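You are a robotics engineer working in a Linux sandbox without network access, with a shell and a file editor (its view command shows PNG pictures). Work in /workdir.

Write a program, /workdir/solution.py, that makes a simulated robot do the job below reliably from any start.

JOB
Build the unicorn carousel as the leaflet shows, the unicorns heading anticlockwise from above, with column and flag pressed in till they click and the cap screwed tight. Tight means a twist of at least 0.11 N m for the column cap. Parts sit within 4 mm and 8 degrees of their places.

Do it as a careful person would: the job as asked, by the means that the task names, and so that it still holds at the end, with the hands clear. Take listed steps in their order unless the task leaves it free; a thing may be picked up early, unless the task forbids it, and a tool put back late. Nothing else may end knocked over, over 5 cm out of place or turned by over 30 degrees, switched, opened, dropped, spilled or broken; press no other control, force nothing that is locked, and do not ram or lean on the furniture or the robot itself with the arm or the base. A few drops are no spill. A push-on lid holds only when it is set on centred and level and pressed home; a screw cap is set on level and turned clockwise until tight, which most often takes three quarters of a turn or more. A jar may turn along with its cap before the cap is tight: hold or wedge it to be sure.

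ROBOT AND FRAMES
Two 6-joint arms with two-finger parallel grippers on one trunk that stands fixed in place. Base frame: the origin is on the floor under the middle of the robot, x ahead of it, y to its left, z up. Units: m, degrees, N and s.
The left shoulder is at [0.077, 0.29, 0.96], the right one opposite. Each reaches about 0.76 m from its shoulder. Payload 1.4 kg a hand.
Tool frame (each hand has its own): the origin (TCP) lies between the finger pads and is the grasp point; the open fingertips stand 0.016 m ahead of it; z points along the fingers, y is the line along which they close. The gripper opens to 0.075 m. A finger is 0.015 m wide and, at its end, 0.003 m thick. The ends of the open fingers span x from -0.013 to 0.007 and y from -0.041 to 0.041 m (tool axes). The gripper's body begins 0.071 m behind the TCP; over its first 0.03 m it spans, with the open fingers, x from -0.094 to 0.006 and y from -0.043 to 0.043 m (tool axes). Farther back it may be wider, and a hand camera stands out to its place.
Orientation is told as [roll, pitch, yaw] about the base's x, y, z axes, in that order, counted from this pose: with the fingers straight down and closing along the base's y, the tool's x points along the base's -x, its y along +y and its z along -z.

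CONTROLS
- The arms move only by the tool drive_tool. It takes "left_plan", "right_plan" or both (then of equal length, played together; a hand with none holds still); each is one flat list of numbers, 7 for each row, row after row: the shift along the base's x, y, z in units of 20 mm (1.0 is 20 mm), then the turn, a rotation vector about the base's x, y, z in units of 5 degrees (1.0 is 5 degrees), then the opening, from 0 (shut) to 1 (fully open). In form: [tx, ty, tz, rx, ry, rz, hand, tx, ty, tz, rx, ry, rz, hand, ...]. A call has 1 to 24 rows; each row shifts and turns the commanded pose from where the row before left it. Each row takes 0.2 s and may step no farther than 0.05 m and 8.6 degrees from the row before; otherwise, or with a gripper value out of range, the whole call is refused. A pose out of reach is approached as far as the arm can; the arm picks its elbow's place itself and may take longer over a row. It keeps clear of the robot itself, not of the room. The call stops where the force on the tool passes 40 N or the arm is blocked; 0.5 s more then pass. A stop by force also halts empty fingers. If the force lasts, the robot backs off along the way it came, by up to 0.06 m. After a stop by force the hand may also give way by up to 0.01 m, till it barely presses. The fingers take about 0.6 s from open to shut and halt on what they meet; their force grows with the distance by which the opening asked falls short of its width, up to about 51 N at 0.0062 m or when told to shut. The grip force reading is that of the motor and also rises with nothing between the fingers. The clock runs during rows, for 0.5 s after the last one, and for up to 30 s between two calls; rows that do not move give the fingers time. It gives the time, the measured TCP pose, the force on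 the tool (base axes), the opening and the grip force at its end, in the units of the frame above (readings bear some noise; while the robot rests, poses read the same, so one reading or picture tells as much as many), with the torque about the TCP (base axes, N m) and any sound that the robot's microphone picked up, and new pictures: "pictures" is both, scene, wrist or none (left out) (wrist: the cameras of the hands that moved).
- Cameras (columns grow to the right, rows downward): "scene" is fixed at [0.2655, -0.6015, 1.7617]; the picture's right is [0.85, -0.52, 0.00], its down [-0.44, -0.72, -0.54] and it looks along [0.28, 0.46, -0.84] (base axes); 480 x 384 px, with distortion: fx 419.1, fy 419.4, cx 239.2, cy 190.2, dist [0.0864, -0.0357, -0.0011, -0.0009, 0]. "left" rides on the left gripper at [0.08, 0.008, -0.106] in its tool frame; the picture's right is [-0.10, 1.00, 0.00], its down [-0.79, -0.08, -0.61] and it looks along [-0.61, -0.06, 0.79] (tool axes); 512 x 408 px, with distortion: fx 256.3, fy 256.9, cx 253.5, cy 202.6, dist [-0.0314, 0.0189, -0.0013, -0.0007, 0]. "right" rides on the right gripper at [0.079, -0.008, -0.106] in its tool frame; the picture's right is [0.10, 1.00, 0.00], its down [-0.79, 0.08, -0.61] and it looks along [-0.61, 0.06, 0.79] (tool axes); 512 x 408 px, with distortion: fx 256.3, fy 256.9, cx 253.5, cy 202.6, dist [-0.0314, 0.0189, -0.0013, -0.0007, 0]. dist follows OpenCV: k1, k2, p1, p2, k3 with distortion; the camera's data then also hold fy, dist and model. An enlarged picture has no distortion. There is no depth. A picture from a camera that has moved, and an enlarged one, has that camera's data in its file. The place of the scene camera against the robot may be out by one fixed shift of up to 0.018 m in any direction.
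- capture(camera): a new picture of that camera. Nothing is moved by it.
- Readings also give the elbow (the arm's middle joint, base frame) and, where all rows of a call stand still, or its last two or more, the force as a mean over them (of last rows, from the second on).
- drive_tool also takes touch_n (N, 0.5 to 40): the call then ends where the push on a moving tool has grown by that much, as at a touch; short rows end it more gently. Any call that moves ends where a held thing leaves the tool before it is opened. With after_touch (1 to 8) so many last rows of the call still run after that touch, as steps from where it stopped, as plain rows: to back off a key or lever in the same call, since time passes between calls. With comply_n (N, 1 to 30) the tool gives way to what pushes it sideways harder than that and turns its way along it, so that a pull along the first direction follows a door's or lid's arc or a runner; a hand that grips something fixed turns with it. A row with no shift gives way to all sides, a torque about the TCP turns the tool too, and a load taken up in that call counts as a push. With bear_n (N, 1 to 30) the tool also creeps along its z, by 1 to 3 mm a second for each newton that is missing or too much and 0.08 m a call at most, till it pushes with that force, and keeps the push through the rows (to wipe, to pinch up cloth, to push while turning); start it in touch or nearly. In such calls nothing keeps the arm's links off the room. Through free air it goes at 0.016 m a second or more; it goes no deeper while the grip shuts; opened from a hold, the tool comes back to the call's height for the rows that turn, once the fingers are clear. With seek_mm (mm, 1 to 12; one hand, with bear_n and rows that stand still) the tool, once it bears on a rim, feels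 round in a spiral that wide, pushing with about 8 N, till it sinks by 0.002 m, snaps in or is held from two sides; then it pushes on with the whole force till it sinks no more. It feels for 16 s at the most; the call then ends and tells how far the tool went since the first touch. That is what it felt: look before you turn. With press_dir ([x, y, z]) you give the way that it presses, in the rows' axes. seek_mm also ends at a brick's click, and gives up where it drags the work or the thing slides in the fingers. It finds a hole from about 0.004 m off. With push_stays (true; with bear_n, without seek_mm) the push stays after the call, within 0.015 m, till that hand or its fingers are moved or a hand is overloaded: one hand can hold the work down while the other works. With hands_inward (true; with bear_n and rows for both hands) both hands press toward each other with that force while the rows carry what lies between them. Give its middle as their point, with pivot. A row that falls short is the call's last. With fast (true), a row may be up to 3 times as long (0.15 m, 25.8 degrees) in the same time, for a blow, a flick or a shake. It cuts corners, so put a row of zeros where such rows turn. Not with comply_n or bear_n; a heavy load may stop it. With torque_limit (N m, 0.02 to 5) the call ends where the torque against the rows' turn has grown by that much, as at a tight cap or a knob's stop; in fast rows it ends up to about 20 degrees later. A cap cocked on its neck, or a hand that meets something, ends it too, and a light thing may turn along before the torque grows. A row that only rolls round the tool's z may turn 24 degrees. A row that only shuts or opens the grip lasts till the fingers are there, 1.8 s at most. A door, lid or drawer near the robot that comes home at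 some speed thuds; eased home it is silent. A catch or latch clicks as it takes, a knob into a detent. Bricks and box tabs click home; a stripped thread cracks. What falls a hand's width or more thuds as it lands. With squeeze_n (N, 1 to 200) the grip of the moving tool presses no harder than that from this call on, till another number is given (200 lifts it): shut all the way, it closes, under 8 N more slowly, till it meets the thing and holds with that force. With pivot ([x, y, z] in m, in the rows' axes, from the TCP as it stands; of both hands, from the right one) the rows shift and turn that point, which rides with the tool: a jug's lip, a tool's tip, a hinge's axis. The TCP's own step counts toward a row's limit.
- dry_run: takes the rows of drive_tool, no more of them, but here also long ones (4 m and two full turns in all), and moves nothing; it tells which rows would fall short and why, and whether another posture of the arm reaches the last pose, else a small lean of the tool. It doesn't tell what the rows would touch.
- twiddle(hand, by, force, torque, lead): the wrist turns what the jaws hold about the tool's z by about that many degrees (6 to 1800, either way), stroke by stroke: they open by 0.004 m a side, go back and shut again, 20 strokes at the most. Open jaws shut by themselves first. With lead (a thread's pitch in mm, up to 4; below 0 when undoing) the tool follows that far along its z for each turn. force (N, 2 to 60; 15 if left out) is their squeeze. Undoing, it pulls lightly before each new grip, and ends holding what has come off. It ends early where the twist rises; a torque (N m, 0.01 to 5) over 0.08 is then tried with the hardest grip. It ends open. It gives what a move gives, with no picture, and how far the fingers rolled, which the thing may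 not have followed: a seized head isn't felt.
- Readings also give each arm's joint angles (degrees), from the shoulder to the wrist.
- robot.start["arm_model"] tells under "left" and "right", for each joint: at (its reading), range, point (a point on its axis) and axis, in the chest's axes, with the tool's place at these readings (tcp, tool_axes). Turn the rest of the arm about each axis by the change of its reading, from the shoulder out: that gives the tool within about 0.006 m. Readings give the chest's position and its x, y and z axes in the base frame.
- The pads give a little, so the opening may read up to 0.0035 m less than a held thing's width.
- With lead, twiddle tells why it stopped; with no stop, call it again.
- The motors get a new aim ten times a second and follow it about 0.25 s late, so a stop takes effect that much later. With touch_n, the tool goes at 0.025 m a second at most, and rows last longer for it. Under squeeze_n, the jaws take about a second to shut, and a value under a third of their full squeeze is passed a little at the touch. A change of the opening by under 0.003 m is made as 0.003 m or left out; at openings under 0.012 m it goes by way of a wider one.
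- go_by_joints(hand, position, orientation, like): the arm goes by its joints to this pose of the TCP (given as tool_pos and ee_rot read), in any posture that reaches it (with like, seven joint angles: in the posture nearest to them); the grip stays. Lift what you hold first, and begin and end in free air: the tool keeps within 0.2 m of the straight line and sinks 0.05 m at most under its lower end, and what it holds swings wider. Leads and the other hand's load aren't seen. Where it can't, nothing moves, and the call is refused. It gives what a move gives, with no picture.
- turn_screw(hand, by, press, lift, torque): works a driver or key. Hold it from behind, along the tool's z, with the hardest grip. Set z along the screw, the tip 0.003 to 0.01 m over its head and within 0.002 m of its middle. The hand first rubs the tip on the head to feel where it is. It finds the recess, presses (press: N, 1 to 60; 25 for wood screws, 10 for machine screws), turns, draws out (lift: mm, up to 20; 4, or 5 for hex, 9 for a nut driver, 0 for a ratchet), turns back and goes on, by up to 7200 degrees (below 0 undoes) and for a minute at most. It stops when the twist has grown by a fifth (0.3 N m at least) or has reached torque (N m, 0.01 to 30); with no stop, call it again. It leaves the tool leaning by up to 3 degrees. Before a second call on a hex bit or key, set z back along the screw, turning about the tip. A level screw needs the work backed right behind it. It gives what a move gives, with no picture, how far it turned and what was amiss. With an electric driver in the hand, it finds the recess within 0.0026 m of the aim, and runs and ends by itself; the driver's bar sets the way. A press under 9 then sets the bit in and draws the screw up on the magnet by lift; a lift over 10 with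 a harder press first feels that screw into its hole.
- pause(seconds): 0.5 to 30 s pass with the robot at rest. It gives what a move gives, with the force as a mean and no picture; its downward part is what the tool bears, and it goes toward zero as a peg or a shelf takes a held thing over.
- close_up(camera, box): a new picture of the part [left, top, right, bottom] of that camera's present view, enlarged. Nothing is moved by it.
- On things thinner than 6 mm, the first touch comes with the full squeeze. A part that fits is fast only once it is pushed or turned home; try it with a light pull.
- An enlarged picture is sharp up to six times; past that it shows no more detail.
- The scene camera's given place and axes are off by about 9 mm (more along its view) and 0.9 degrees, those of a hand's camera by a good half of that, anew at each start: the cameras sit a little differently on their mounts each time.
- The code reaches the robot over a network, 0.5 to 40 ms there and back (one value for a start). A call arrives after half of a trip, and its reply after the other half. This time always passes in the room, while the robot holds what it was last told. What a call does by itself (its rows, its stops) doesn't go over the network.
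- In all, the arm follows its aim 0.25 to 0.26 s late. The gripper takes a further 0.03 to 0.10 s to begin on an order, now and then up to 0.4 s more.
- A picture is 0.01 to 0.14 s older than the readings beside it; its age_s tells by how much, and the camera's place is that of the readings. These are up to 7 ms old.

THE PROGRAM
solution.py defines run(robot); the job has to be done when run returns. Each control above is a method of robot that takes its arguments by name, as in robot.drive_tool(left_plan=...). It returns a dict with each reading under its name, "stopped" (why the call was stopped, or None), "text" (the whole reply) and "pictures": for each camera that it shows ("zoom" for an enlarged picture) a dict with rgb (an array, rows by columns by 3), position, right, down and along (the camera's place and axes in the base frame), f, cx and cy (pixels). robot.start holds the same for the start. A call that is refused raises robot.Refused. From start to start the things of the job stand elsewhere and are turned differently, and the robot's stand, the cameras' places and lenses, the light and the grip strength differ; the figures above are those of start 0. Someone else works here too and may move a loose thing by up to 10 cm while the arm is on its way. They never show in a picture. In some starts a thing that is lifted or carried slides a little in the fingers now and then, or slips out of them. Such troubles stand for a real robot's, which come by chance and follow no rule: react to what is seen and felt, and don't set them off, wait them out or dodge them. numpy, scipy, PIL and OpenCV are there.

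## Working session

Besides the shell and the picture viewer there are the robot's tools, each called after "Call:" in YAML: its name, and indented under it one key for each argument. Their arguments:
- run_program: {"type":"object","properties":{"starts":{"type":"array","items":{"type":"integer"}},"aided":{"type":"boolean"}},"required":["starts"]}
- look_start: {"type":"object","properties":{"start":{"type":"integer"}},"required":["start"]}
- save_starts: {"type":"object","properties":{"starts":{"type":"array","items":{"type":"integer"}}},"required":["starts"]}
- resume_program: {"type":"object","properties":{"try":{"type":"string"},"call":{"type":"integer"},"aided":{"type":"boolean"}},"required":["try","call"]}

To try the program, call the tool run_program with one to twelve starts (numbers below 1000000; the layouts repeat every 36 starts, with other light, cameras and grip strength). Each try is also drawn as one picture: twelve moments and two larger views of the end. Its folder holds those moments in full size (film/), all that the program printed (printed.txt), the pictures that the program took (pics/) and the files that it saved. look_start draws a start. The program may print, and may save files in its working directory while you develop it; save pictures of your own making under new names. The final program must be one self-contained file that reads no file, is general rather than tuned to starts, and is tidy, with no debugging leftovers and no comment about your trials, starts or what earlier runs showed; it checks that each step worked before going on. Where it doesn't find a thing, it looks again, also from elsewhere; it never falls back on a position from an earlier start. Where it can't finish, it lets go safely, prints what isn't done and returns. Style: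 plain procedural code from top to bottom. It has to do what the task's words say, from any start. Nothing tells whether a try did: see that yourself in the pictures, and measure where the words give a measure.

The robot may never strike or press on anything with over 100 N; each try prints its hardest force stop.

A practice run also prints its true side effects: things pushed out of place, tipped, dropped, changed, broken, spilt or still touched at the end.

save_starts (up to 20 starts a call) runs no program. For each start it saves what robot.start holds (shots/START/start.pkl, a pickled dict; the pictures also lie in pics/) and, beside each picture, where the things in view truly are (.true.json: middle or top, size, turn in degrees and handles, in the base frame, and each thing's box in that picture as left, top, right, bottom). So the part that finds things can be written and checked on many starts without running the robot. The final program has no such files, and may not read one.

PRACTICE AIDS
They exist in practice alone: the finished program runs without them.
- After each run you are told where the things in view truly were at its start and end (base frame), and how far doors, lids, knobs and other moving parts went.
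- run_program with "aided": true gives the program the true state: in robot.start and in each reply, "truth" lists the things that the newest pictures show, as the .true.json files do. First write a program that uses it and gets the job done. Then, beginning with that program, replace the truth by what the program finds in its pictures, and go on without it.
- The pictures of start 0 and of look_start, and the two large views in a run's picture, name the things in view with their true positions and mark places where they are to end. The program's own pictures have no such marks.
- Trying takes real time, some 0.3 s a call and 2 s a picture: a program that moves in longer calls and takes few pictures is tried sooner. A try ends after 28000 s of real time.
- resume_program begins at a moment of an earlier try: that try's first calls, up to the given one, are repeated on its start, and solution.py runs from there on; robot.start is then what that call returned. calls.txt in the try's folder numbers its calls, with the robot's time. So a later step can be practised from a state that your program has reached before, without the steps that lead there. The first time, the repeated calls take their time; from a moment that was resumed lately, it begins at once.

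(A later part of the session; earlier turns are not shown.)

```bash
cd /workdir; cat src/65_views.py; grep -n "unknown" -A6 src/45_parts.py; ./lg 074_start25 "settled|axle|poles |aim " 200 | tail -50
```

```text
# ---------------------------------------------------------------------------------------- views

def viewpoints(arm, aims, radius, distances, elevations, obstacles=None, count=5000):
    """Random clear postures from which the hand's camera sees a ball round one of the aims."""
    lens = arm["lens"]
    spots = RANDOM.uniform(0, arm["size"], (1000, 2))
    sights = unit(np.insert((spots - [lens["cx"], lens["cy"]]) / lens["f"], 2, 1, axis=1))
    ranges = RANDOM.uniform(*distances, 1000)
    hand = moved_balls(inv(arm["mount"]), hand_balls(arm["width"])[:IN_VIEW])
    spare = np.arccos(sights @ unit(hand[:, :3]).T) - hand[:, 3] / norm(hand[:, :3], axis=1)
    rim = np.minimum(spots, arm["size"] - spots).min(1) / lens["f"] * sights[:, 2] ** 2
    spare = np.minimum(spare.min(1), rim) * ranges * (sights[:, 2] > 0.8)
    chosen = RANDOM.choice(np.flatnonzero(spare > min(radius, np.quantile(spare, 0.98))), count)
    centres = RANDOM.choice(np.reshape(aims, (-1, 3)), count)
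    heading = bearing(centres - arm["root"][:3, 3]) + RANDOM.uniform(-110, 110, count) * DEG
    cameras = (hand_pose(heading, RANDOM.uniform(-35, 100, count) * DEG)
               @ turn(Z, RANDOM.uniform(-60, 60, count) * DEG) @ arm["mount"])
    along = np.einsum("nij,nj->ni", cameras[:, :3, :3], sights[chosen])
    cameras[:, :3, 3] = centres - along * ranges[chosen, None]
    joints = solve_joints(arm["root"], cameras @ inv(arm["mount"]))
    elevation = np.arcsin(-along[:, 2]) / DEG
    good = (leeway(joints) > 3 * DEG) & (elevation > elevations[0]) & (elevation < elevations[1])
    joints = joints[good & (joints[:, 2] > 50 * DEG)][:250]     # a stretched arm is read badly
    return joints[room(arm, joints, obstacles) > 0.025]


def sightlines(arm, postures, points, things):
    """For each posture and point: whether the camera sees it, and the way from it to the camera."""
    cameras, lens = tool_pose(arm["root"], postures) @ arm["mount"], arm["lens"]
    local, eyes = carry(inv(cameras), points), cameras[:, :3, 3]
    spots = local[..., :2] / np.maximum(local[..., 2:], MM) * lens["f"] + [lens["cx"], lens["cy"]]
    seen = ((spots > 8) & (spots < arm["size"] - 8)).all(-1)
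    own = moved_balls(inv(arm["mount"]), hand_balls(arm["width"])[:IN_VIEW])
    beside = arm_balls(other(arm), posture(other(arm)), other(arm)["width"])
    for row, eye, ahead in zip(seen, eyes, local):
        row[row] = ~(hidden_by_balls(own, ahead[row], np.zeros(3))
                     | hidden_by_balls(beside, points[row], eye))
    solid = [thing for thing in things if thing["kind"] != "unknown"]
    return seen & ~hidden_by_solids(solid, points, eyes), eyes[:, None] - points


def tour(arm, postures, points, things, count, near_enough):
    """Visit postures that between them show the points well and from different sides."""
    seen, ways = sightlines(arm, postures, points, things)
    wanted = seen / np.maximum(norm(ways, axis=-1), near_enough) ** 3 * (0.3 + unit(ways)[..., 2])
    for _ in range(count):
        gain = wanted.sum(1) / (wanted.sum(1).max(initial=0) + 1e-9)
        i = go_to_one(arm, postures, 0.05 * effort(arm, postures) - gain)
        yield
        apart = norm(unit(ways) - unit(ways[i]), axis=-1)
        wanted = wanted * np.where(seen[i], 0.55 * np.minimum(apart, 0.9), 1)


def go_to_one(arm, postures, costs):
    """Travel to the cheapest of some postures that there is a way to."""
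    for i in np.argsort(costs)[:4]:
        path = find_way(arm, postures[i])
        if path:
            follow(arm, path)
            return i
    raise NoWay(f"there is no posture for the {arm['side']} arm to go to")


def effort(arm, postures):
    return norm((postures - posture(arm)) * [1, 1, 1, 0.5, 0.5, 0.3], axis=-1)


def park(arm):
    """Draw the arm back to its own side; with a part in its hand, it stays above the table."""
    rest = np.array([15 * arm["sign"], -15, 90, 75, 0, 0]) * DEG
    if arm["held"]:
        place = shift(max(WORLD["middle"][0] - 0.06, 0.36), 0.36 * arm["sign"], TABLE + 0.24)
        rest = solve_joints(arm["root"], place @ hand_pose(0.0, 35 * DEG))
    if effort(arm, rest) > 5 * DEG:
        travel(arm, rest)


# ---------------------------------------------------------------------------------- calibration

CALIBRATION_SPREAD = np.r_[[6 * MM] * 3, [DEG] * 3, [3 * MM] * 3, [0.5 * DEG] * 3,
                           0, [1.5 * DEG] * 5, [0.3] * 12]


def set_calibration(arm, values):
    values = values * CALIBRATION_SPREAD
    arm.update(root=arm["stand"] @ twist(values[:6]),
               mount=arm["given mount"] @ twist(values[6:12]),
               offset=values[12:18], sag=SAG * (1 + values[18:24]), play=PLAY * (1 + values[24:]))


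def solve_calibration(base, views):
    """Fit both arms' errors and the base's place to the views; tells whether that is believable."""
    count = len(CALIBRATION_SPREAD)

    def misfits(values):
        base["pose"] = shift(*values[-2:] * 0.01, TABLE)
        errors = [np.zeros((1, 6))]
        for arm, own, part in zip(WORLD["arms"], views, values[:-2].reshape(2, count)):
            set_calibration(arm, part)
            if own:
                read, torques, slack, seen, weights, _ = map(np.array, zip(*own))
                joints = read + arm["offset"] + arm["sag"] * torques - arm["play"] * slack
                shown = tool_pose(arm["root"], joints) @ arm["mount"] @ seen
                errors.append(np.einsum("nij,nj->ni", weights, difference(shown, base["pose"])))
        return np.concatenate(errors)

    first = np.r_[np.zeros(2 * count), base["pose"][:2, 3] / 0.01]
    trust = np.r_[np.ones(2 * count), 0.01, 0.01]
    found = least_squares(lambda values: np.r_[misfits(values).ravel(), trust * (values - first)],
                          first, method="lm", xtol=1e-4, ftol=1e-4).x
    WORLD["calibration"] = found  #D
    WORLD["misfits"] = norm(misfits(found), axis=1)[1:], norm(found[:-2].reshape(2, count), axis=1)  #D
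    return (norm(misfits(found), axis=1).max() < 8
            and norm(found[:-2].reshape(2, count), axis=1).max() < 8)


def view_base(arm, base, doubt):
    """One sighting of the base for the calibration, or None."""
    picture = snap(arm, middle_of(base), 0.07 + doubt)
    trial, best, view = {**base, "original": base}, 0.72, None
    for attempt in range(20):
        jitter = RANDOM.normal(0, min(attempt, 1), 6) * np.repeat([0.4 * doubt, 2.5 * DEG], 3)
        trial["pose"] = nudged(base["pose"], jitter * [1, 1, 1, 1, 1, 0])
        information = fit([picture], [([trial], doubt + 0.01)], [near(trial, 40, 10, base["pose"])])
        if trial["match"][0] > best and trial["points"][0] > 120:
            spread = inv(information) / 4 + np.diag(np.r_[[MM / 4] * 3, [0.06 * DEG] * 2, 1] ** 2)
            best, view = trial["match"][0], (
                arm["read"], weight_torques(arm["read"]), arm["slack"],
                inv(picture["pose"]) @ trial["pose"], np.linalg.cholesky(inv(spread)).T,
                table_grey(picture, trial))
        if best > 0.85:
            break
    return view


def table_grey(picture, base):
    """The colour of the bare table round the base."""
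    points, eye = carry(base["pose"], circle(80, 0, 60) * MM), picture["pose"][:3, 3]
    points = points[~hidden_by_things([base], points, eye)]
    return np.median(sample(picture["smooth"], pixels(picture, points)[None])[0], axis=0)


def calibrate(base):
    """Look at the base from many postures and learn how the arms and cameras truly stand."""
    views = [[], []]
    for arm, own in zip(WORLD["arms"], views):
        park(other(arm))
        been = [posture(arm)]
        while len(own) < 9:
            if len(been) > 3 + 2 * len(own):
                raise Trouble("the views of the base do not agree")
            postures = viewpoints(arm, middle_of(base), 0.07 if own else 0.085, (0.22, 0.45),
                                  (35 if own else 55, 85))
            apart = norm((postures[:, None] - np.array(been)) * [2, 1, 1, 1, 1, 0.6], axis=2).min(1)
            go_to_one(arm, postures, -apart if own else effort(arm, postures))
            been.append(posture(arm))
            view = view_base(arm, base, 0.04 if len(own) < 2 else 0.015)
            own += [view] if view else []
            if view and not solve_calibration(base, views):
                say("view rejected", *WORLD["misfits"])  #D
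                own.pop()
                solve_calibration(base, views)
        arm["grey"] = np.median([view[-1] for view in own], axis=0)
        say("cal", arm["side"], len(been) - 10, *[one.round(1) for one in WORLD["misfits"]], arm["grey"])  #D
125:    "unknown": joined(box((160, -900, 700), (1200, 900, 880)),
126-                      box((680, -330, 700), (1200, 330, 1020))),
127-}
128-
129-# The column's stripes are fitted, too, while it is held; a pink one lies round its x axis.
130-STRIPES = 6
131-SHAPES["column"]["in hand"] = joined(SHAPES["column"], {"lines": [
[26|53] cal left 0 [1.5 1.8 1.1 1.3 1.5 1.6 0.7 1.9 1. ] [2.6 0. ] [153.99 157.56 164.34]
[50|111] cal right 0 [1.5 1.8 1.1 1.3 1.5 1.6 0.7 1.9 1.  0.7 1.  0.5 1.2 1.9 1.6 0.5 1.1 1. ] [2.8 2.8] [152.02 151.09 153.72]
[83|182] leaflet 0.89 [839.1 107.7 874.2]
[89|198] recognise deck share 0.77 colours 1.00 [ 605.9 -316.9  764.1] lean 0.1 moved 4.1
[89|198] gap 8.5
[95|216] recognise canopy share 0.86 colours 0.51 [670.8 452.5 776.5] lean 0.1 moved 3.5
[95|216] gap 8.4
[101|231] recognise column share 0.81 colours 0.49 [647.5 -15.7 761.4] lean 91.1 moved 23.1
[101|231] gap -1.1
[101|231] board 0.92 [ 543.3 -203.4  743.8]
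[101|231] board 0.90 [558.6 386.6 743.2]
[101|231] pole board 0.91 -0.54
[101|231] unicorn board 0.90 9.05
[101|231] purple [ 2.52 -2.07  3.51 -1.67]
[173|404] saved end
```

```bash
cd /workdir; cat src/75_plans.py
```

```text
# ------------------------------------------------------------------------------ planning grasps

LIFT = 0.045


def is_round(kind):
    return kind != "flag" and "unicorn" not in kind


def grasps(kind, count):
    """Random poses of the hand in a part's frame, and a cost for how little of it the pads hold."""
    _, low, high, _, *sides = HOLDS[kind]
    around = RANDOM.choice(sides[0], count) if sides else RANDOM.uniform(0, 360, count)
    aside, depth = RANDOM.uniform(-3, 8, count), RANDOM.triangular(-13, -13, 6, count)
    poses = (shift(z=RANDOM.uniform(low, high, count) * MM)
             @ hand_pose(around * DEG, RANDOM.uniform(-180, 180, count) * DEG)
             @ shift(aside * MM, 0, depth * MM))
    axis = lattice([0], [0], np.linspace(low, high, 25)) * MM
    x, _, z = np.moveaxis(carry(inv(poses), axis) / MM, -1, 0)
    held = ((x < 6) & (z < 15) & (z > -12) & (x > z - 19) & (x > -16)).mean(1) * (high - low)
    return poses, 3 * np.maximum(1 - held / min(high - low, 16), 0) ** 2 + 9 * (held < 4)


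def upward(arm, tools, heights):
    """The postures for each tool pose, raised by each of the heights."""
    return solve_joints(arm["root"], shift(z=np.asarray(heights)) @ tools[:, None])


def awkwardness(joints):
    """A cost for joints near their ends and for a stretched elbow, which is hard to steer."""
    spare = leeway(joints)
    return np.where(spare > 0, np.exp(-abs(spare) / (6 * DEG))
                    + np.exp((48 * DEG - joints[..., 2]) / (14 * DEG)), np.inf)


def strain(arm, tools, rise):
    """A quick cost for tool poses that are reached from above: joint ranges, slope and table."""
    corners = [(7, 0, 16), (-4, 0, 16), (-92, 0, -60), (-44, 0, -190), (87, 0, -115)]
    heights = carry(tools, np.array(corners) * MM)[..., 2] - TABLE
    good = (heights > np.array([0, 0, 15, 35, 28]) * MM).all(1)
    costs = np.full(len(tools), np.inf)
    costs[good] = awkwardness(upward(arm, tools[good], (0, rise))).max(1)
    return costs + 4 * tools[:, 2, 1] ** 2


def crowding(arm, joints, opening, obstacles):
    """A cost for coming near things; the fingertips may come very near to what things lie on."""
    spheres = arm_balls(arm, joints, opening)
    spheres[..., 2 * len(FINGER):, 3] += 3 * MM
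    flat = [thing for thing in obstacles if thing["kind"].endswith("board")]
    others = [thing for thing in obstacles if not thing["kind"].endswith("board")]
    below, beside = gaps(spheres, flat), gaps(spheres, others, 0)
    cost = np.exp(-abs(below) / MM) + 2 * np.exp(-abs(beside) / (2.5 * MM))
    return np.where((below > 0) & (beside > 0) & (own_gap(arm, joints) > 0.01), cost, np.inf)


def cheapest(costs, count):
    order = np.argsort(costs)[:count]
    return order[np.isfinite(costs[order])]


def retreats(arm, tool, opening, obstacles):
    """Tool poses along some straight ways between back and up, their postures and clearances."""
    share = np.array([0, 0.35, 0.65, 1])[:, None]
    steps = unit(share * UP - (1 - share) * tool[:3, 2])[:, None] * np.arange(11)[:, None] * 0.008
    poses = shift(*np.moveaxis(steps, -1, 0)) @ tool
    joints = solve_joints(arm["root"], poses)
    reached, joints = leeway(joints) > -2 * DEG, np.nan_to_num(joints)
    return poses, joints, np.where(reached, gaps(arm_balls(arm, joints, opening), obstacles), -1)


def way_out(arm, tool, opening, obstacles):
    """The tool pose to which the open hand best draws back from a grasp, or None.

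    There the jaws have nothing between them any more.
    """
    poses, joints, free = retreats(arm, tool, opening, obstacles)
    good = np.cumprod(free > np.clip(free[:, :1], -0.1, 2 * MM) - MM, 1)
    clear = np.where(good, np.minimum(free, gaps(arm_balls(arm, joints, 0), obstacles)), -1)
    scores = np.minimum(clear, 0.016) - 0.0002 * abs(np.arange(11) - 5)
    scores += 0.5 * np.clip(free[:, 1:4], -0.01, 6 * MM).mean(1, keepdims=True)
    best = np.unravel_index(scores.argmax(), scores.shape)
    return poses[best] if clear[best] > 5 * MM else None


def leaving(arm, thing, pose, hold):
    """A cost for setting a part down so that the hand has no straight way back from it."""
    opening, obstacles = (HOLDS[thing["kind"]][0] + 10) * MM, all_but(thing)
    return 5 * (way_out(arm, pose @ hold, opening, obstacles + [{**thing, "pose": pose}]) is None)


def poor_sight(kind, holds):
    """A cost for grasps with which the hand's camera hardly sees the part's mouth or its pole,
    or with which the fingertips would meet the pole first."""
    mount, part = WORLD["arms"][0]["mount"], {"shape": SHAPES[kind], "pose": np.eye(4)}
    cameras, mouth = holds @ mount, FITS[kind].mouth * MM * UP
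    _, y, z = carry(inv(cameras), mouth).T
    costs = np.clip(np.arctan2(abs(y), z) / (10 * DEG) - 2.6, 0, 2)
    if kind == "column":                                  # from above, its neck hides all of it
        costs += 4 * np.exp(-(norm(cameras[:, :2, 3], axis=1) / 0.045) ** 4)
    if kind in STRAWS + UNICORNS:
        points = mouth - np.arange(0.01, 0.1, 0.01)[:, None] * UP
        hand = moved_balls(inv(mount), hand_balls(HOLDS[kind][0] * MM)[:IN_VIEW])
        hidden = hidden_by_solids([part], points, cameras[:, :3, 3])
        for column, local in zip(hidden.T, np.swapaxes(carry(inv(cameras), points), 0, 1)):
            column |= hidden_by_balls(hand, local, np.zeros(3))
            column |= (abs(local[:, :2]) > [0.95, 0.75] * local[:, 2:]).any(1)
        x, y, z, r = np.moveaxis(moved_balls(holds @ mount, hand), -1, 0)
        overhang = np.where(np.hypot(x, y) < 0.016, mouth[2] - z + r, 0).max(1)
        costs += 3 * hidden.mean(1) ** 3 + np.clip(overhang / MM, 0, 3)
    return costs


def fitting_grasps(kind):
    """Grasps in which the hand meets the part only with its pads."""
    shape, rounds = SHAPES[kind], 4 if kind == "flag" else 1
    if "grasps" not in shape:
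        found = []
        for _ in range(rounds):
            poses, costs = grasps(kind, 12000)
            keep = cheapest(costs + RANDOM.uniform(0, 1.5, len(costs)), 6000)
            free = gaps(moved_balls(poses[keep], hand_balls((HOLDS[kind][0] + 8) * MM)),
                        [{"shape": shape, "pose": np.eye(4)}], -1)
            good = free > 0.5 * MM
            poses, costs = poses[keep[good]], costs[keep[good]] + np.exp(-free[good] / MM)
            found.append((poses, costs + (poor_sight(kind, poses) if kind in FITS else 0)))
        shape["grasps"] = [np.concatenate(rows) for rows in zip(*found)]
    poses, costs = shape["grasps"]
    if not is_round(kind):
        return poses, costs
    chosen = RANDOM.integers(0, len(poses), 24000)
    return turn(Z, RANDOM.uniform(0, 360, len(chosen)) * DEG) @ poses[chosen], costs[chosen]


def ways_to_take(arm, thing):
    """Grasps by which this arm can lift a part: poses in its frame, openings and costs."""
    holds, costs = fitting_grasps(thing["kind"])
    if is_round(thing["kind"]) and abs(thing["pose"][2, 2]) < 0.5:
        level = bearing(thing["pose"][2, :3]) + RANDOM.choice([-90, 90], len(holds)) * DEG
        holds = turn(Z, RANDOM.normal(level, 4 * DEG) - bearing(holds[:, :3, 1])) @ holds
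    tools = thing["pose"] @ holds
    ground = carry(thing["pose"], thing["shape"]["corners"])[:, 2].min()
    tips = carry(tools, np.array([(7, 0, 16), (-7, 0, 16)]) * MM)[..., 2].min(1)
    tools = shift(z=np.clip(ground + 1.2 * MM - tips, 0, 1.8 * MM)) @ tools
    holds, costs = inv(thing["pose"]) @ tools, costs + strain(arm, tools, LIFT)
    keep = cheapest(costs + RANDOM.uniform(0, 2, len(costs)), 900)
    spare = RANDOM.choice([3 * MM, 5 * MM, 8 * MM, 8 * MM], len(keep))
    openings = np.minimum(HOLDS[thing["kind"]][0] * MM + 2 * spare, JAW)
    costs = costs[keep] + 1.5 * np.exp(-spare / (3 * MM))
    joints = upward(arm, tools[keep], (0, 0.02, LIFT))
    for level in range(3):
        good = np.isfinite(costs)
        crowds = crowding(arm, joints[good, level], openings[good], all_but(thing))
        costs[good] += crowds / (1 + level)
    best = cheapest(costs - RANDOM.exponential(0.5, len(costs)), 500)
    return holds[keep[best]], openings[best], costs[best]


def ways_to_put(arm, kind, holds, costs, goal, obstacles, count=20):
    """Of these grasps and the goal's poses, the pairs that let a part be set down from above.

    Gives the grasp's and the pose's number and the cost; best first.
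    """
    if not len(holds) or not len(goal["poses"]):
        return []
    pairs = np.unique(RANDOM.integers(0, [len(holds), len(goal["poses"])], (20000, 2)), axis=0)
    tools = goal["poses"][pairs[:, 1]] @ holds[pairs[:, 0]]
    costs = costs[pairs[:, 0]] + goal["costs"][pairs[:, 1]] + 2 * strain(arm, tools, goal["rise"])
    keep = np.union1d(*[cheapest(costs - RANDOM.exponential(chance, len(costs)), 400)
                        for chance in (0.3, 1.5)])
    joints = upward(arm, tools[keep], np.linspace(0, goal["rise"], int(goal["rise"] / 0.015) + 2))
    opening, costs = (HOLDS[kind][0] + 6) * MM, costs[keep]
    obstacles = [{**one, "pose": one["pose"] @ inv(one["lean"])} if one is goal.get("carrier")
                 else one for one in obstacles]           # the part will draw its pole upright
    if goal.get("push"):
        give = give_for(arm, joints[:, 0], np.zeros(3), -goal["push"] * UP)
        costs = costs + norm(give, axis=1) / (10 * DEG) + awkwardness(joints[:, 0] + 0.7 * give)
    crowds = crowding(arm, joints[:, 0], opening, obstacles)
    good = cheapest(costs + crowds, 120)
    costs = costs[good] + np.max([crowds[good]] + [
        crowding(arm, joints[good, level], opening, obstacles)
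        for level in range(1, joints.shape[1])], axis=0)
    return [(*pairs[keep[good[i]]], costs[i]) for i in cheapest(costs, count)]


def way_on(arm, goal):
    """The goal's pose to which a held part is best taken with the grasp that it has, or None."""
    thing, hold = arm["held"], inv(arm["grip"])
    options = [(cost + leaving(arm, thing, goal["poses"][j], hold), j) for _, j, cost
               in ways_to_put(arm, thing["kind"], hold[None], np.zeros(1), goal, all_but(thing))]
    return goal["poses"][min(options)[1]] if options else None


def goal_for(job):
    """The poses in which a part may be let go, and from how high it comes."""
    way = FITS[job["kind"]]
    yaws = np.zeros(1) if "unicorn" in job["kind"] else np.arange(0, 360, 3.0)
    place = (job["carrier"]["pose"] @ inv(job["carrier"]["lean"]) @ job["seat"]
             @ shift(z=(way.released - way.seated) * MM))
    return {"poses": place @ turn(Z, yaws * DEG), "costs": 0 * yaws, "carrier": job["carrier"],
            "push": 20 * (job["kind"] in CLICKING), "rise": (way.clear - way.released + 14) * MM}


def plan_transfer(thing, goal):
    """The best way to take a part and to set it down at the goal, or None."""
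    plans, poses = [], [thing["pose"]]
    if thing["kind"] in REVERSIBLE and lean(thing["pose"]) > 45 * DEG:
        poses.append(thing["pose"] @ shift(z=thing["shape"]["height"]) @ turn(X, np.pi))
    for arm, thing["pose"] in itertools.product(WORLD["arms"], poses):
        holds, openings, costs = ways_to_take(arm, thing)
        for i, j, cost in ways_to_put(arm, thing["kind"], holds, costs, goal, all_but(thing)):
            if way_out(arm, thing["pose"] @ holds[i], openings[i], WORLD["things"]) is not None:
                more = leaving(arm, thing, goal["poses"][j], holds[i])
                plans.append({"arm": arm, "source": thing["pose"], "target": goal["poses"][j],
                              "hold": holds[i], "opening": openings[i], "cost": cost + more})
                if not more:
                    break
    plan = min(plans, key=lambda plan: plan["cost"], default=None)
    thing["pose"] = plan["source"] if plan else poses[0]
    if plan: say("plan", thing["kind"], plan["arm"]["side"], f"{plan['cost']:.1f}")  #D
    return plan


def free_places(thing, count=1500):
    """Random poses in which a part would rest between or on the boards, clear of everything."""
    shape = thing["shape"]
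    boards = np.array([board["pose"][:2, 3] for board in things_of("pole board", "unicorn board")])
    low, high = (boards[:, 0].mean() - 0.14, boards[:, 1].min() - 0.1), boards.max(0) + 0.1
    rests = [rest for rest in shape["rests"] if rest < 100]
    spin = RANDOM.uniform(0, 360, count) * is_round(thing["kind"])
    poses = (shift(*RANDOM.uniform(low, high, (count, 2)).T) @ turn(Z, RANDOM.uniform(0, 7, count))
             @ turn(X, RANDOM.choice(rests, count) * DEG) @ turn(Z, spin * DEG)
             @ shift(*-shape["middle"]))
    corners = carry(poses, shape["corners"])
    ground = ground_under(corners + 0.012 * unit(corners - corners.mean(1, keepdims=True)))
    poses[:, 2, 3] += ground.max(1) - corners[..., 2].min(1) + MM
    good = (np.ptp(ground, axis=1) == 0) & (corners[..., 0].min(1) > low[0] - 0.02)
    raised = moved_balls(shift(z=0.012) @ poses, shape["balls"])
    flat = [one for one in all_but(thing) if one["kind"].endswith("board")]
    good &= gaps(raised, flat) > 0.008
    return poses[good & (gaps(raised, all_but(thing, *flat), 0) > 0.025)]


def anywhere(places):
    return {"poses": places, "costs": np.zeros(len(places)), "rise": LIFT}


def stopover(thing, goal):
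    """As a goal, the places on the table from which a part could best be taken to its goal."""
    places = free_places(thing)
    holds, costs = fitting_grasps(thing["kind"])
    totals = [cost + strain(arm, places @ holds[i], LIFT) for arm in WORLD["arms"] for i, _, cost
              in ways_to_put(arm, thing["kind"], holds, costs, goal, all_but(thing), 120)]
    if not totals:
        raise Trouble(f"the place of the {thing['kind']} cannot be reached")
    return {"poses": places, "costs": np.min(totals, axis=0).clip(None, 6), "rise": LIFT}


def plan_hand_over(giver, kind, goal, count=40000):
    """The posture in which a hand offers its part, and how the other one takes it to a goal."""
    thing, taker, opening = giver["held"], other(giver), (HOLDS[kind][0] + 16) * MM
    holds, costs = [rows[:300] for rows in fitting_grasps(kind)]
    free = apart(moved_balls(giver["grip"] @ holds, hand_balls(opening)), hand_balls(giver["width"]))
    costs = costs + np.where(free > 2 * MM, 3 * np.exp(-abs(free) / (4 * MM)), np.inf)
    ways = np.array(ways_to_put(taker, kind, holds, costs, goal, all_but(thing), 40))
    if not len(ways):
        raise Trouble(f"the {kind} cannot be passed to the other hand")
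    i, j, costs = RANDOM.choice(ways, count).T
    i, j, axis = np.int32(i), np.int32(j), carousel()[0]["pose"][:3, 3]
    points = RANDOM.uniform((0.25, -0.35, TABLE + 0.05), (0.65, 0.35, TABLE + 0.3), (count, 3))
    heading, tilt, roll = RANDOM.uniform((-90, -30, -110), (90, 100, 110), (count, 3)).T * DEG
    offered = (shift(*points.T) @ hand_pose(bearing(points - giver["root"][:3, 3]) + heading, tilt)
               @ turn(Z, roll))
    backs = shift(z=np.array([0, -LIFT]))
    given = solve_joints(giver["root"], offered[:, None] @ backs)
    taken = solve_joints(taker["root"], (offered @ giver["grip"] @ holds[i])[:, None] @ backs)
    costs = (costs + awkwardness(given).max(1) + awkwardness(taken).max(1)
             + 8 * (points[:, 2] - TABLE) + 4 * (norm((points - axis)[:, :2], axis=1) < 0.16))
    best = cheapest(costs, 500)
    for arm, joints in ((giver, given), (taker, taken)):
        for back in range(2):
            free = room({**arm, "held": None}, joints[best, back], all_but(thing))
            costs[best] += np.where(free > 0.02, 0, np.inf)
    for k in best[cheapest(costs[best], 30)]:
        if apart(arm_balls(giver, given[k, 0], JAW)[2 * len(FINGER):],
                 arm_balls(taker, taken[k, 0], opening)[2 * len(FINGER):]) > 0.02:
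            say("hand over", giver["side"], f"{costs[k]:.1f}", mm(points[k]), dg(given[k, 0]), dg(taken[k, 0]), mm(holds[i[k]][:3, 3]), holds[i[k]][:3, 2])  #D
            return given[k, 0], {"arm": taker, "hold": holds[i[k]], "opening": opening,
                                 "target": goal["poses"][j[k]]}
    raise Trouble(f"there is no room to pass the {kind} to the other hand")


def pushes(thing, count=6000):
    """Random ways of the fingertips that push a part to a freer or nearer place, with costs."""
    shape, turns = thing["shape"], turn(Z, RANDOM.uniform(0, 7, count))
    back, aside = RANDOM.uniform(0, shape["radius"] + 0.02, count), RANDOM.normal(0, 0.2, count)
    starts = middle_of(thing) + (turns @ shift(-back, aside * shape["radius"]))[:, :3, 3]
    ways, lengths = turns[:, :3, 0], RANDOM.uniform(0.025, 0.07, (count, 1))
    tips = np.linspace(starts, starts + ways * lengths, 5, axis=1)
    tips[..., 2] = ground_under(tips).max(1, keepdims=True) + MM
    idle = gaps(np.insert(starts, 3, 0, axis=1)[:, None], [thing], 0).clip(0)[:, None]
    ends = shift(*(ways * (lengths - idle)).T) @ thing["pose"]
    corners = carry(ends, shape["corners"])
    spheres = moved_balls(shift(z=2 * MM) @ ends, shape["balls"])
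    middles = corners.mean(1, keepdims=True)
    ground = ground_under(corners + 0.015 * unit(corners - middles))
    reach = norm(middles[..., :2] - [arm["root"][:2, 3] for arm in WORLD["arms"]], axis=-1).min(1)
    loose = [one for one in all_but(thing) if not one["kind"].endswith("board")]
    costs = (3 * (np.ptp(ground, axis=1) > 0) + 5 * np.exp(-gaps(spheres, loose, 0) / 0.015)
             + 8 * abs(reach - 0.4) + 80 * np.maximum(reach - 0.6, 0) + 3 * abs(aside))
    costs[(gaps(spheres, all_but(thing), 0) < -MM) | (lengths - idle < 0.015)[:, 0]] = np.inf
    return tips, costs


def plan_shove(thing, count=20000):
    """An arm and the tool poses between which its shut fingers push or rake a part.

    Where they cannot get down behind it, they lean on it; how far they then sink is given, too.
    """
    tips, worth = pushes(thing)
    good, best = cheapest(worth + RANDOM.uniform(0, 3, len(worth)), 200), (np.inf, None)
    rises, fingers = np.arange(0, 48, 3) * MM, hand_balls(0.0)[:2 * len(FINGER)]
    for arm in WORLD["arms"] if len(good) else ():
        heading, tilt, roll = RANDOM.uniform((-60, -30, -112), (60, 68, 112), (count, 3)).T * DEG
        hands = (hand_pose(bearing(middle_of(thing) - arm["root"][:3, 3]) + heading, tilt)
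                 @ turn(Z, roll) @ shift(-2 * MM, 0, -14 * MM))
        hands[:, 2, 3] -= (carry(hands, fingers[:, :3])[..., 2] - fingers[:, 3]).min(1)
        chosen = RANDOM.choice(good, count)
        tools = shift(*np.moveaxis(tips[chosen], -1, 0)) @ hands[:, None]
        costs = worth[chosen] + 0.5 * strain(arm, shift(z=6 * MM) @ tools[:, 0], LIFT)
        keep = cheapest(costs + RANDOM.uniform(0, 4, count), 400)
        if not len(keep):
            continue
        over = sum(gaps(moved_balls(shift(z=rise) @ tools[keep], fingers), [thing], 0) < MM
                   for rise in rises) * 3 * MM
        sink = np.minimum(over[:, 0], 9 * MM)
        tools = shift(z=over[:, :1] - sink[:, None] * [0, 1, 1, 1, 1]) @ tools[keep]
        joints = solve_joints(arm["root"], tools)
        costs = (worth[chosen[keep]] + awkwardness(joints).max(1) + 100 * over[:, 0]
                 + 5 * np.exp((over[:, 0] - over.max(1)) / (5 * MM)))
        costs[over.max(1) == 0] = np.inf
        for k in range(5):
            keep = np.isfinite(costs)
            costs[keep] += 0.4 * crowding(arm, joints[keep, k], 0.0, all_but(*[thing][:k]))
        for i in cheapest(costs, 10):
            if costs[i] < best[0] and all(way_out(arm, tool, 0.0, all_but(thing)) is not None
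                                          for tool in tools[i, ::4]):
                best = (costs[i], arm, tools[i, 0], tools[i, 4], sink[i])
                _DBG["shove"] = (mm(over[i]), dg(joints[i, 0]))  #D
    if best[1] is None:
        raise Trouble(f"the {thing['kind']} cannot be taken or pushed")
    say("shove", best[1]["side"], f"{best[0]:.1f}", mm(carry(best[2], 14 * MM * UP) - middle_of(thing)), mm(best[3] - best[2])[:3, 3], best[2][:3, 2], *_DBG["shove"])  #D
    return best[1:]
```

```bash
cd /workdir; grep -n "unknown" src/*.py dev/debug.py; sed -n 100,135p src/45_parts.py; cat src/50_room.py
```

```text
src/45_parts.py:125:    "unknown": joined(box((160, -900, 700), (1200, 900, 880)),
src/65_views.py:38:    solid = [thing for thing in things if thing["kind"] != "unknown"]
src/70_search.py:369:    unknown = new_thing("unknown", np.eye(4))
src/70_search.py:381:    WORLD["things"] = all_but(unknown)
        painted("blue", circle(4, 19, 4), circle(4, 27, 4),
                [(6, 0, 42), (6, 0, 52), (12, 0, 47), (19, 0, 47), (26, 0, 47)]),
        painted("wood", lattice([0], [0], (3, 8, 13, 34, 45, 55))), rests=(95, -95)),
    "board": joined(
        SLAB, painted("wood", square(128, BOARD)), surround=square(152, 0),
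        rests=[0], yaws=(0, 90), level=True),
    "pole board": joined(
        SLAB, plank((-74, -90, BOARD), (-48, 90, 26.7)),
        *[rod(3, BOARD, 17, (-111, y)) for _, y in RACK_HOLES], level=True),
    "unicorn board": joined(
        SLAB, plank((-68, -113, BOARD), (-42, -87, 20)),
        *[rod(3, BOARD, 30, peg) for peg in UNICORN_PEGS],
        painted("purple", [(x + along, y, 34) for x, y in UNICORN_PEGS for along in (-15, 0, 15)]),
        level=True),
    "leaflet": joined(
        plank((-210, -1, 0), (210, 1, 305)),
        painted("white", lattice(range(-200, 201, 50), [0], (8, 100, 190, 298))),
        surround=lattice(range(-200, 201, 50), [-15], [-10]), rests=[-30], level=True,
        area=((0.15, -0.2), (0.5, 0.2))),
    "stand": joined(box((-200, -500, 0), (162, 500, 905)), rod(45, 893, 975, (60, 300)),
                    rod(45, 893, 975, (60, -300))),
    "walls": joined(box((-800, -900, -700), (700, -710, 900)),
                    box((-800, 850, -700), (700, 950, 900)),
                    box((240, -900, 420), (700, 900, 900))),
    "carousel": joined(rod(80, 0, 165), rod(22, 165, 225)),
    "unknown": joined(box((160, -900, 700), (1200, 900, 880)),
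                      box((680, -330, 700), (1200, 330, 1020))),
}

# The column's stripes are fitted, too, while it is held; a pink one lies round its x axis.
STRIPES = 6
SHAPES["column"]["in hand"] = joined(SHAPES["column"], {"lines": [
    np.r_[end + 6 * UP, end + 106 * UP] * MM for end in circle(22.15, 0, 4 * STRIPES)[1::2]]})

# How each part is held: its width, the stretch of its axis that the pads may take, the squeeze
# in N and, unless it is round, the directions from which the hand may come.
# ------------------------------------------------------------------------------------ clearance

FAR = 0.04
FINGER = joined(*[balls((front, half, z), (back, half, z), radius) for z, front, back, half, radius
                  in [(13.5, 4.5, -4.5, 1.5, 2.5), (8, 4, -10, 2, 3), (1, 3, -17, 2.5, 4),
                      (-8, 2, -26, 3.5, 5), (-19, 1, -37, 5.5, 6.5), (-31, -1, -49, 8, 9),
                      (-45, -3, -64, 10, 11), (-60, -4, -84, 12, 13)]],
                balls((3, 9, -26), (3, 22, -63), 5.5))["balls"]
PALM = joined(balls((-4, -28, -76), (-4, 28, -76), 11),
              *[balls((-2, y, -76), (-86, y, -76), 9) for y in (-36, 36)],
              *[balls((-14, y, -86), (-76, y, -84), 17) for y in (-28, 0, 28)],
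              balls((-44, 0, -110), (-44, 0, -180), 31), balls((-5, 0, -113), (60, 0, -115), 10),
              balls((87, 0, -115), (87, 0, -115), 24))["balls"]
IN_VIEW = 2 * len(FINGER) + 33
LINK_BALLS = [(3, joined(balls((0, 0, 0), (0, 0, 0), 42), balls((-70, 0, 74), (-50, 0, 74), 38))),
              (2, joined(balls((-60, 0, 60), (-60, 0, 220), 38))),
              (1, joined(balls((0, 0, 135), (0, 0, 264), 48)))]
ARM_SOLIDS = [(6, joined(box((-96, -62, -98), (8, 62, -30)), box((-50, -48, -30), (8, 48, 17)),
                         rod(31, -200, -95, (-44, 0)), box((-20, -8, -122), (70, 8, -106)),
                         rod(24, -135, -95, (87, 0)))),
              (3, joined(box((-100, -35, -38), (38, 35, 108)))),
              (2, joined(box((-95, -36, -40), (30, 36, 80)), rod(36, 60, 245, (-60, 0)))),
              (1, joined(rod(45, -40, 300)))]


def hand_balls(opening):
    """Spheres (x, y, z, radius) that fill the hand; the camera's come last."""
    sides = np.repeat([1, -1, 0], [len(FINGER), len(FINGER), len(PALM)])[:, None] * [0, 0.5, 0, 0]
    return np.r_[FINGER, FINGER * [1, -1, 1, 1], PALM] + np.multiply.outer(opening, sides)


def arm_balls(arm, joints, opening):
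    frames = link_frames(arm["root"], joints)
    groups = [(6, hand_balls(opening))] + [(link, shape["balls"]) for link, shape in LINK_BALLS]
    return np.concatenate([moved_balls(frames[..., link, :, :], rows) for link, rows in groups], -2)


def moved_balls(pose, rows):
    centres = carry(pose, rows[..., :3])
    return np.concatenate([centres, np.broadcast_to(rows[..., 3:], centres.shape[:-1] + (1,))], -1)


def arm_things(arm, joints=None):
    """The arm as obstacles for the other one."""
    frames = link_frames(arm["root"], posture(arm) if joints is None else joints)
    return [{"shape": shape, "pose": frames[link], "berth": 0.02} for link, shape in ARM_SOLIDS]


def gaps(spheres, obstacles, floor=TABLE):
    """The least distance, up to FAR, from each set of spheres to the table and the obstacles."""
    flat = spheres.reshape(-1, 4)
    order = np.argsort(flat[:, 2] - flat[:, 3])
    centres, radii = flat[order, :3], flat[order, 3]
    lows = centres[:, 2] - radii
    least = np.minimum(lows - floor, FAR)
    for thing in obstacles:
        pose, shape, berth = thing["pose"], thing["shape"], thing.get("berth", 0)
        middle, span = middle_of(thing), shape["radius"] + berth + FAR
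        count = np.searchsorted(lows, middle[2] + span)
        apart = centres[:count] - middle
        near = np.flatnonzero(np.einsum("ij,ij->i", apart, apart) < (span + radii[:count]) ** 2)
        if not len(near):
            continue
        local = (centres[near] - pose[:3, 3]) @ pose[:3, :3]
        for solid in shape["solids"]:
            x, y, z = (abs(local - solid[:3]) - solid[3:6]).T
            side = (np.hypot(np.maximum(x, 0), np.maximum(y, 0))
                    + np.minimum(np.maximum(x, y), 0) - solid[6])
            distance = (np.hypot(np.maximum(side, 0), np.maximum(z, 0))
                        + np.minimum(np.maximum(side, z), 0))
            least[near] = np.minimum(least[near], distance - radii[near] - berth)
    result = np.empty(len(flat))
    result[order] = least
    return result.reshape(spheres.shape[:-1]).min(-1)


def apart(spheres, others):
    """The least distance between two sets of spheres."""
    ways = spheres[..., :, None, :] - others[..., None, :, :] * [1, 1, 1, -1]
    return (norm(ways[..., :3], axis=-1) - ways[..., 3]).min((-2, -1))


def own_gap(arm, joints):
    """The distance from the hand's body to the same arm's upper arm."""
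    frames = link_frames(arm["root"], joints)
    x, y, z = np.moveaxis(carry(inv(frames[:, 1]) @ frames[:, 6], PALM[:, :3]), -1, 0)
    return (np.sqrt(x * x + y * y + (z - np.clip(z, 0, 0.264)) ** 2) - PALM[:, 3]).min(-1) - 0.05


def room(arm, joints, obstacles=None):
    """The clearance of the arm, and of what it holds, at these postures."""
    if obstacles is None:
        obstacles = all_but(arm["held"]) + arm_things(other(arm))
    spheres = arm_balls(arm, joints, arm["width"])
    if arm["held"]:
        load = moved_balls(tool_pose(arm["root"], joints) @ arm["grip"],
                           arm["held"]["shape"]["balls"])
        spheres = np.concatenate([spheres, load], -2)
    return np.minimum(gaps(spheres, obstacles), own_gap(arm, joints))


def free_way(arm, start, end):
    """Whether the straight way between two postures is clear; near tight ends less room will do."""
    distance = 0.45 * abs(end - start).max()
    part = np.linspace(0, 1, int(distance / 0.012) + 2)
    rooms = room(arm, start + part[:, None] * (end - start))
    needed = np.minimum(rooms[0] + 0.12 * distance * part, rooms[-1] + 0.12 * distance * (1 - part))
    return bool((rooms > np.minimum(needed - 2 * MM, 0.022)).all())


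def escape(arm, joints):
    """Small steps from a posture in a tight spot out into the open, upward if in doubt."""
    path, gap = [joints], room(arm, joints[None])[0]
    for _ in range(25):
        if gap > 0.027:
            break
        tool = tool_pose(arm["root"], path[-1])
        size = np.clip(gap, 5 * MM, 0.015) * np.repeat([1, 2], 3)
        steps = RANDOM.normal(0, 1, (120, 6))
        steps[:60, 3:] = 0
        steps = unit(steps) * size
        options = solve_joints(arm["root"], np.array([nudged(tool, step) for step in steps]))
        rooms, good = np.full(len(options), -1.0), leeway(options) > min(leeway(path[-1]), 0)
        rooms[good] = room(arm, options[good])
        gains = (rooms - gap + 0.3 * steps[:, 2]) * (rooms > min(gap, 0.012))
        if gains.max() > 0:
            path, gap = path + [options[gains.argmax()]], rooms[gains.argmax()]
    return path


def join_up(arm, start, goal):
    """A clear path between two postures in the open, or None: paths grow from both ends."""
    if free_way(arm, start, goal):
        return [start, goal]
    grown = [[start]], [[goal]]
    for number, spread in enumerate(np.repeat([10, 20, 35, 20, 45, 20, 45], 2) * DEG):
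        own, far = grown[number % 2], grown[1 - number % 2]
        tips, aims = [np.array([path[-1] for path in paths]) for paths in (own, far)]
        stops = RANDOM.choice(tips, 120)
        rise = shift(*RANDOM.uniform((-0.08, -0.05, 0), (0.03, 0.05, 0.16), (30, 3)).T)
        stops[:30] = solve_joints(arm["root"], rise @ tool_pose(arm["root"], stops[:30]))
        stops[30:] += (RANDOM.uniform(0, 0.7, (90, 1)) * (RANDOM.choice(aims, 90) - stops[30:])
                       + RANDOM.normal(0, spread, (90, 6)))
        stops = stops[leeway(stops) > 0]
        stops = stops[room(arm, stops) > 0.028]
        for stop in sorted(stops, key=lambda stop: norm(stop - start) + norm(stop - goal))[:24]:
            path = own[norm(tips - stop, axis=1).argmin()]
            if free_way(arm, path[-1], stop):
                own.append(path + [stop])
                for i in norm(aims - stop, axis=1).argsort()[:2]:
                    if free_way(arm, stop, aims[i]):
                        return (own[-1] + far[i][::-1])[::1 - 2 * (number % 2)]
    return None


def find_way(arm, goal):
    """A clear path to a posture, or None."""
    away, back = escape(arm, posture(arm)), escape(arm, goal)
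    between = join_up(arm, away[-1], back[-1])
    if between is None:
        return None
    path = away[:-1] + between + back[::-1][1:]
    for i in range(len(path) - 2, 0, -1):
        if free_way(arm, path[i - 1], path[i + 1]):
            del path[i]
    return path[1:]


def travel(arm, goal):
    for _ in range(3):
        path = find_way(arm, goal)
        if path:
            return follow(arm, path)
    raise NoWay(f"there is no clear way for the {arm['side']} arm")
```

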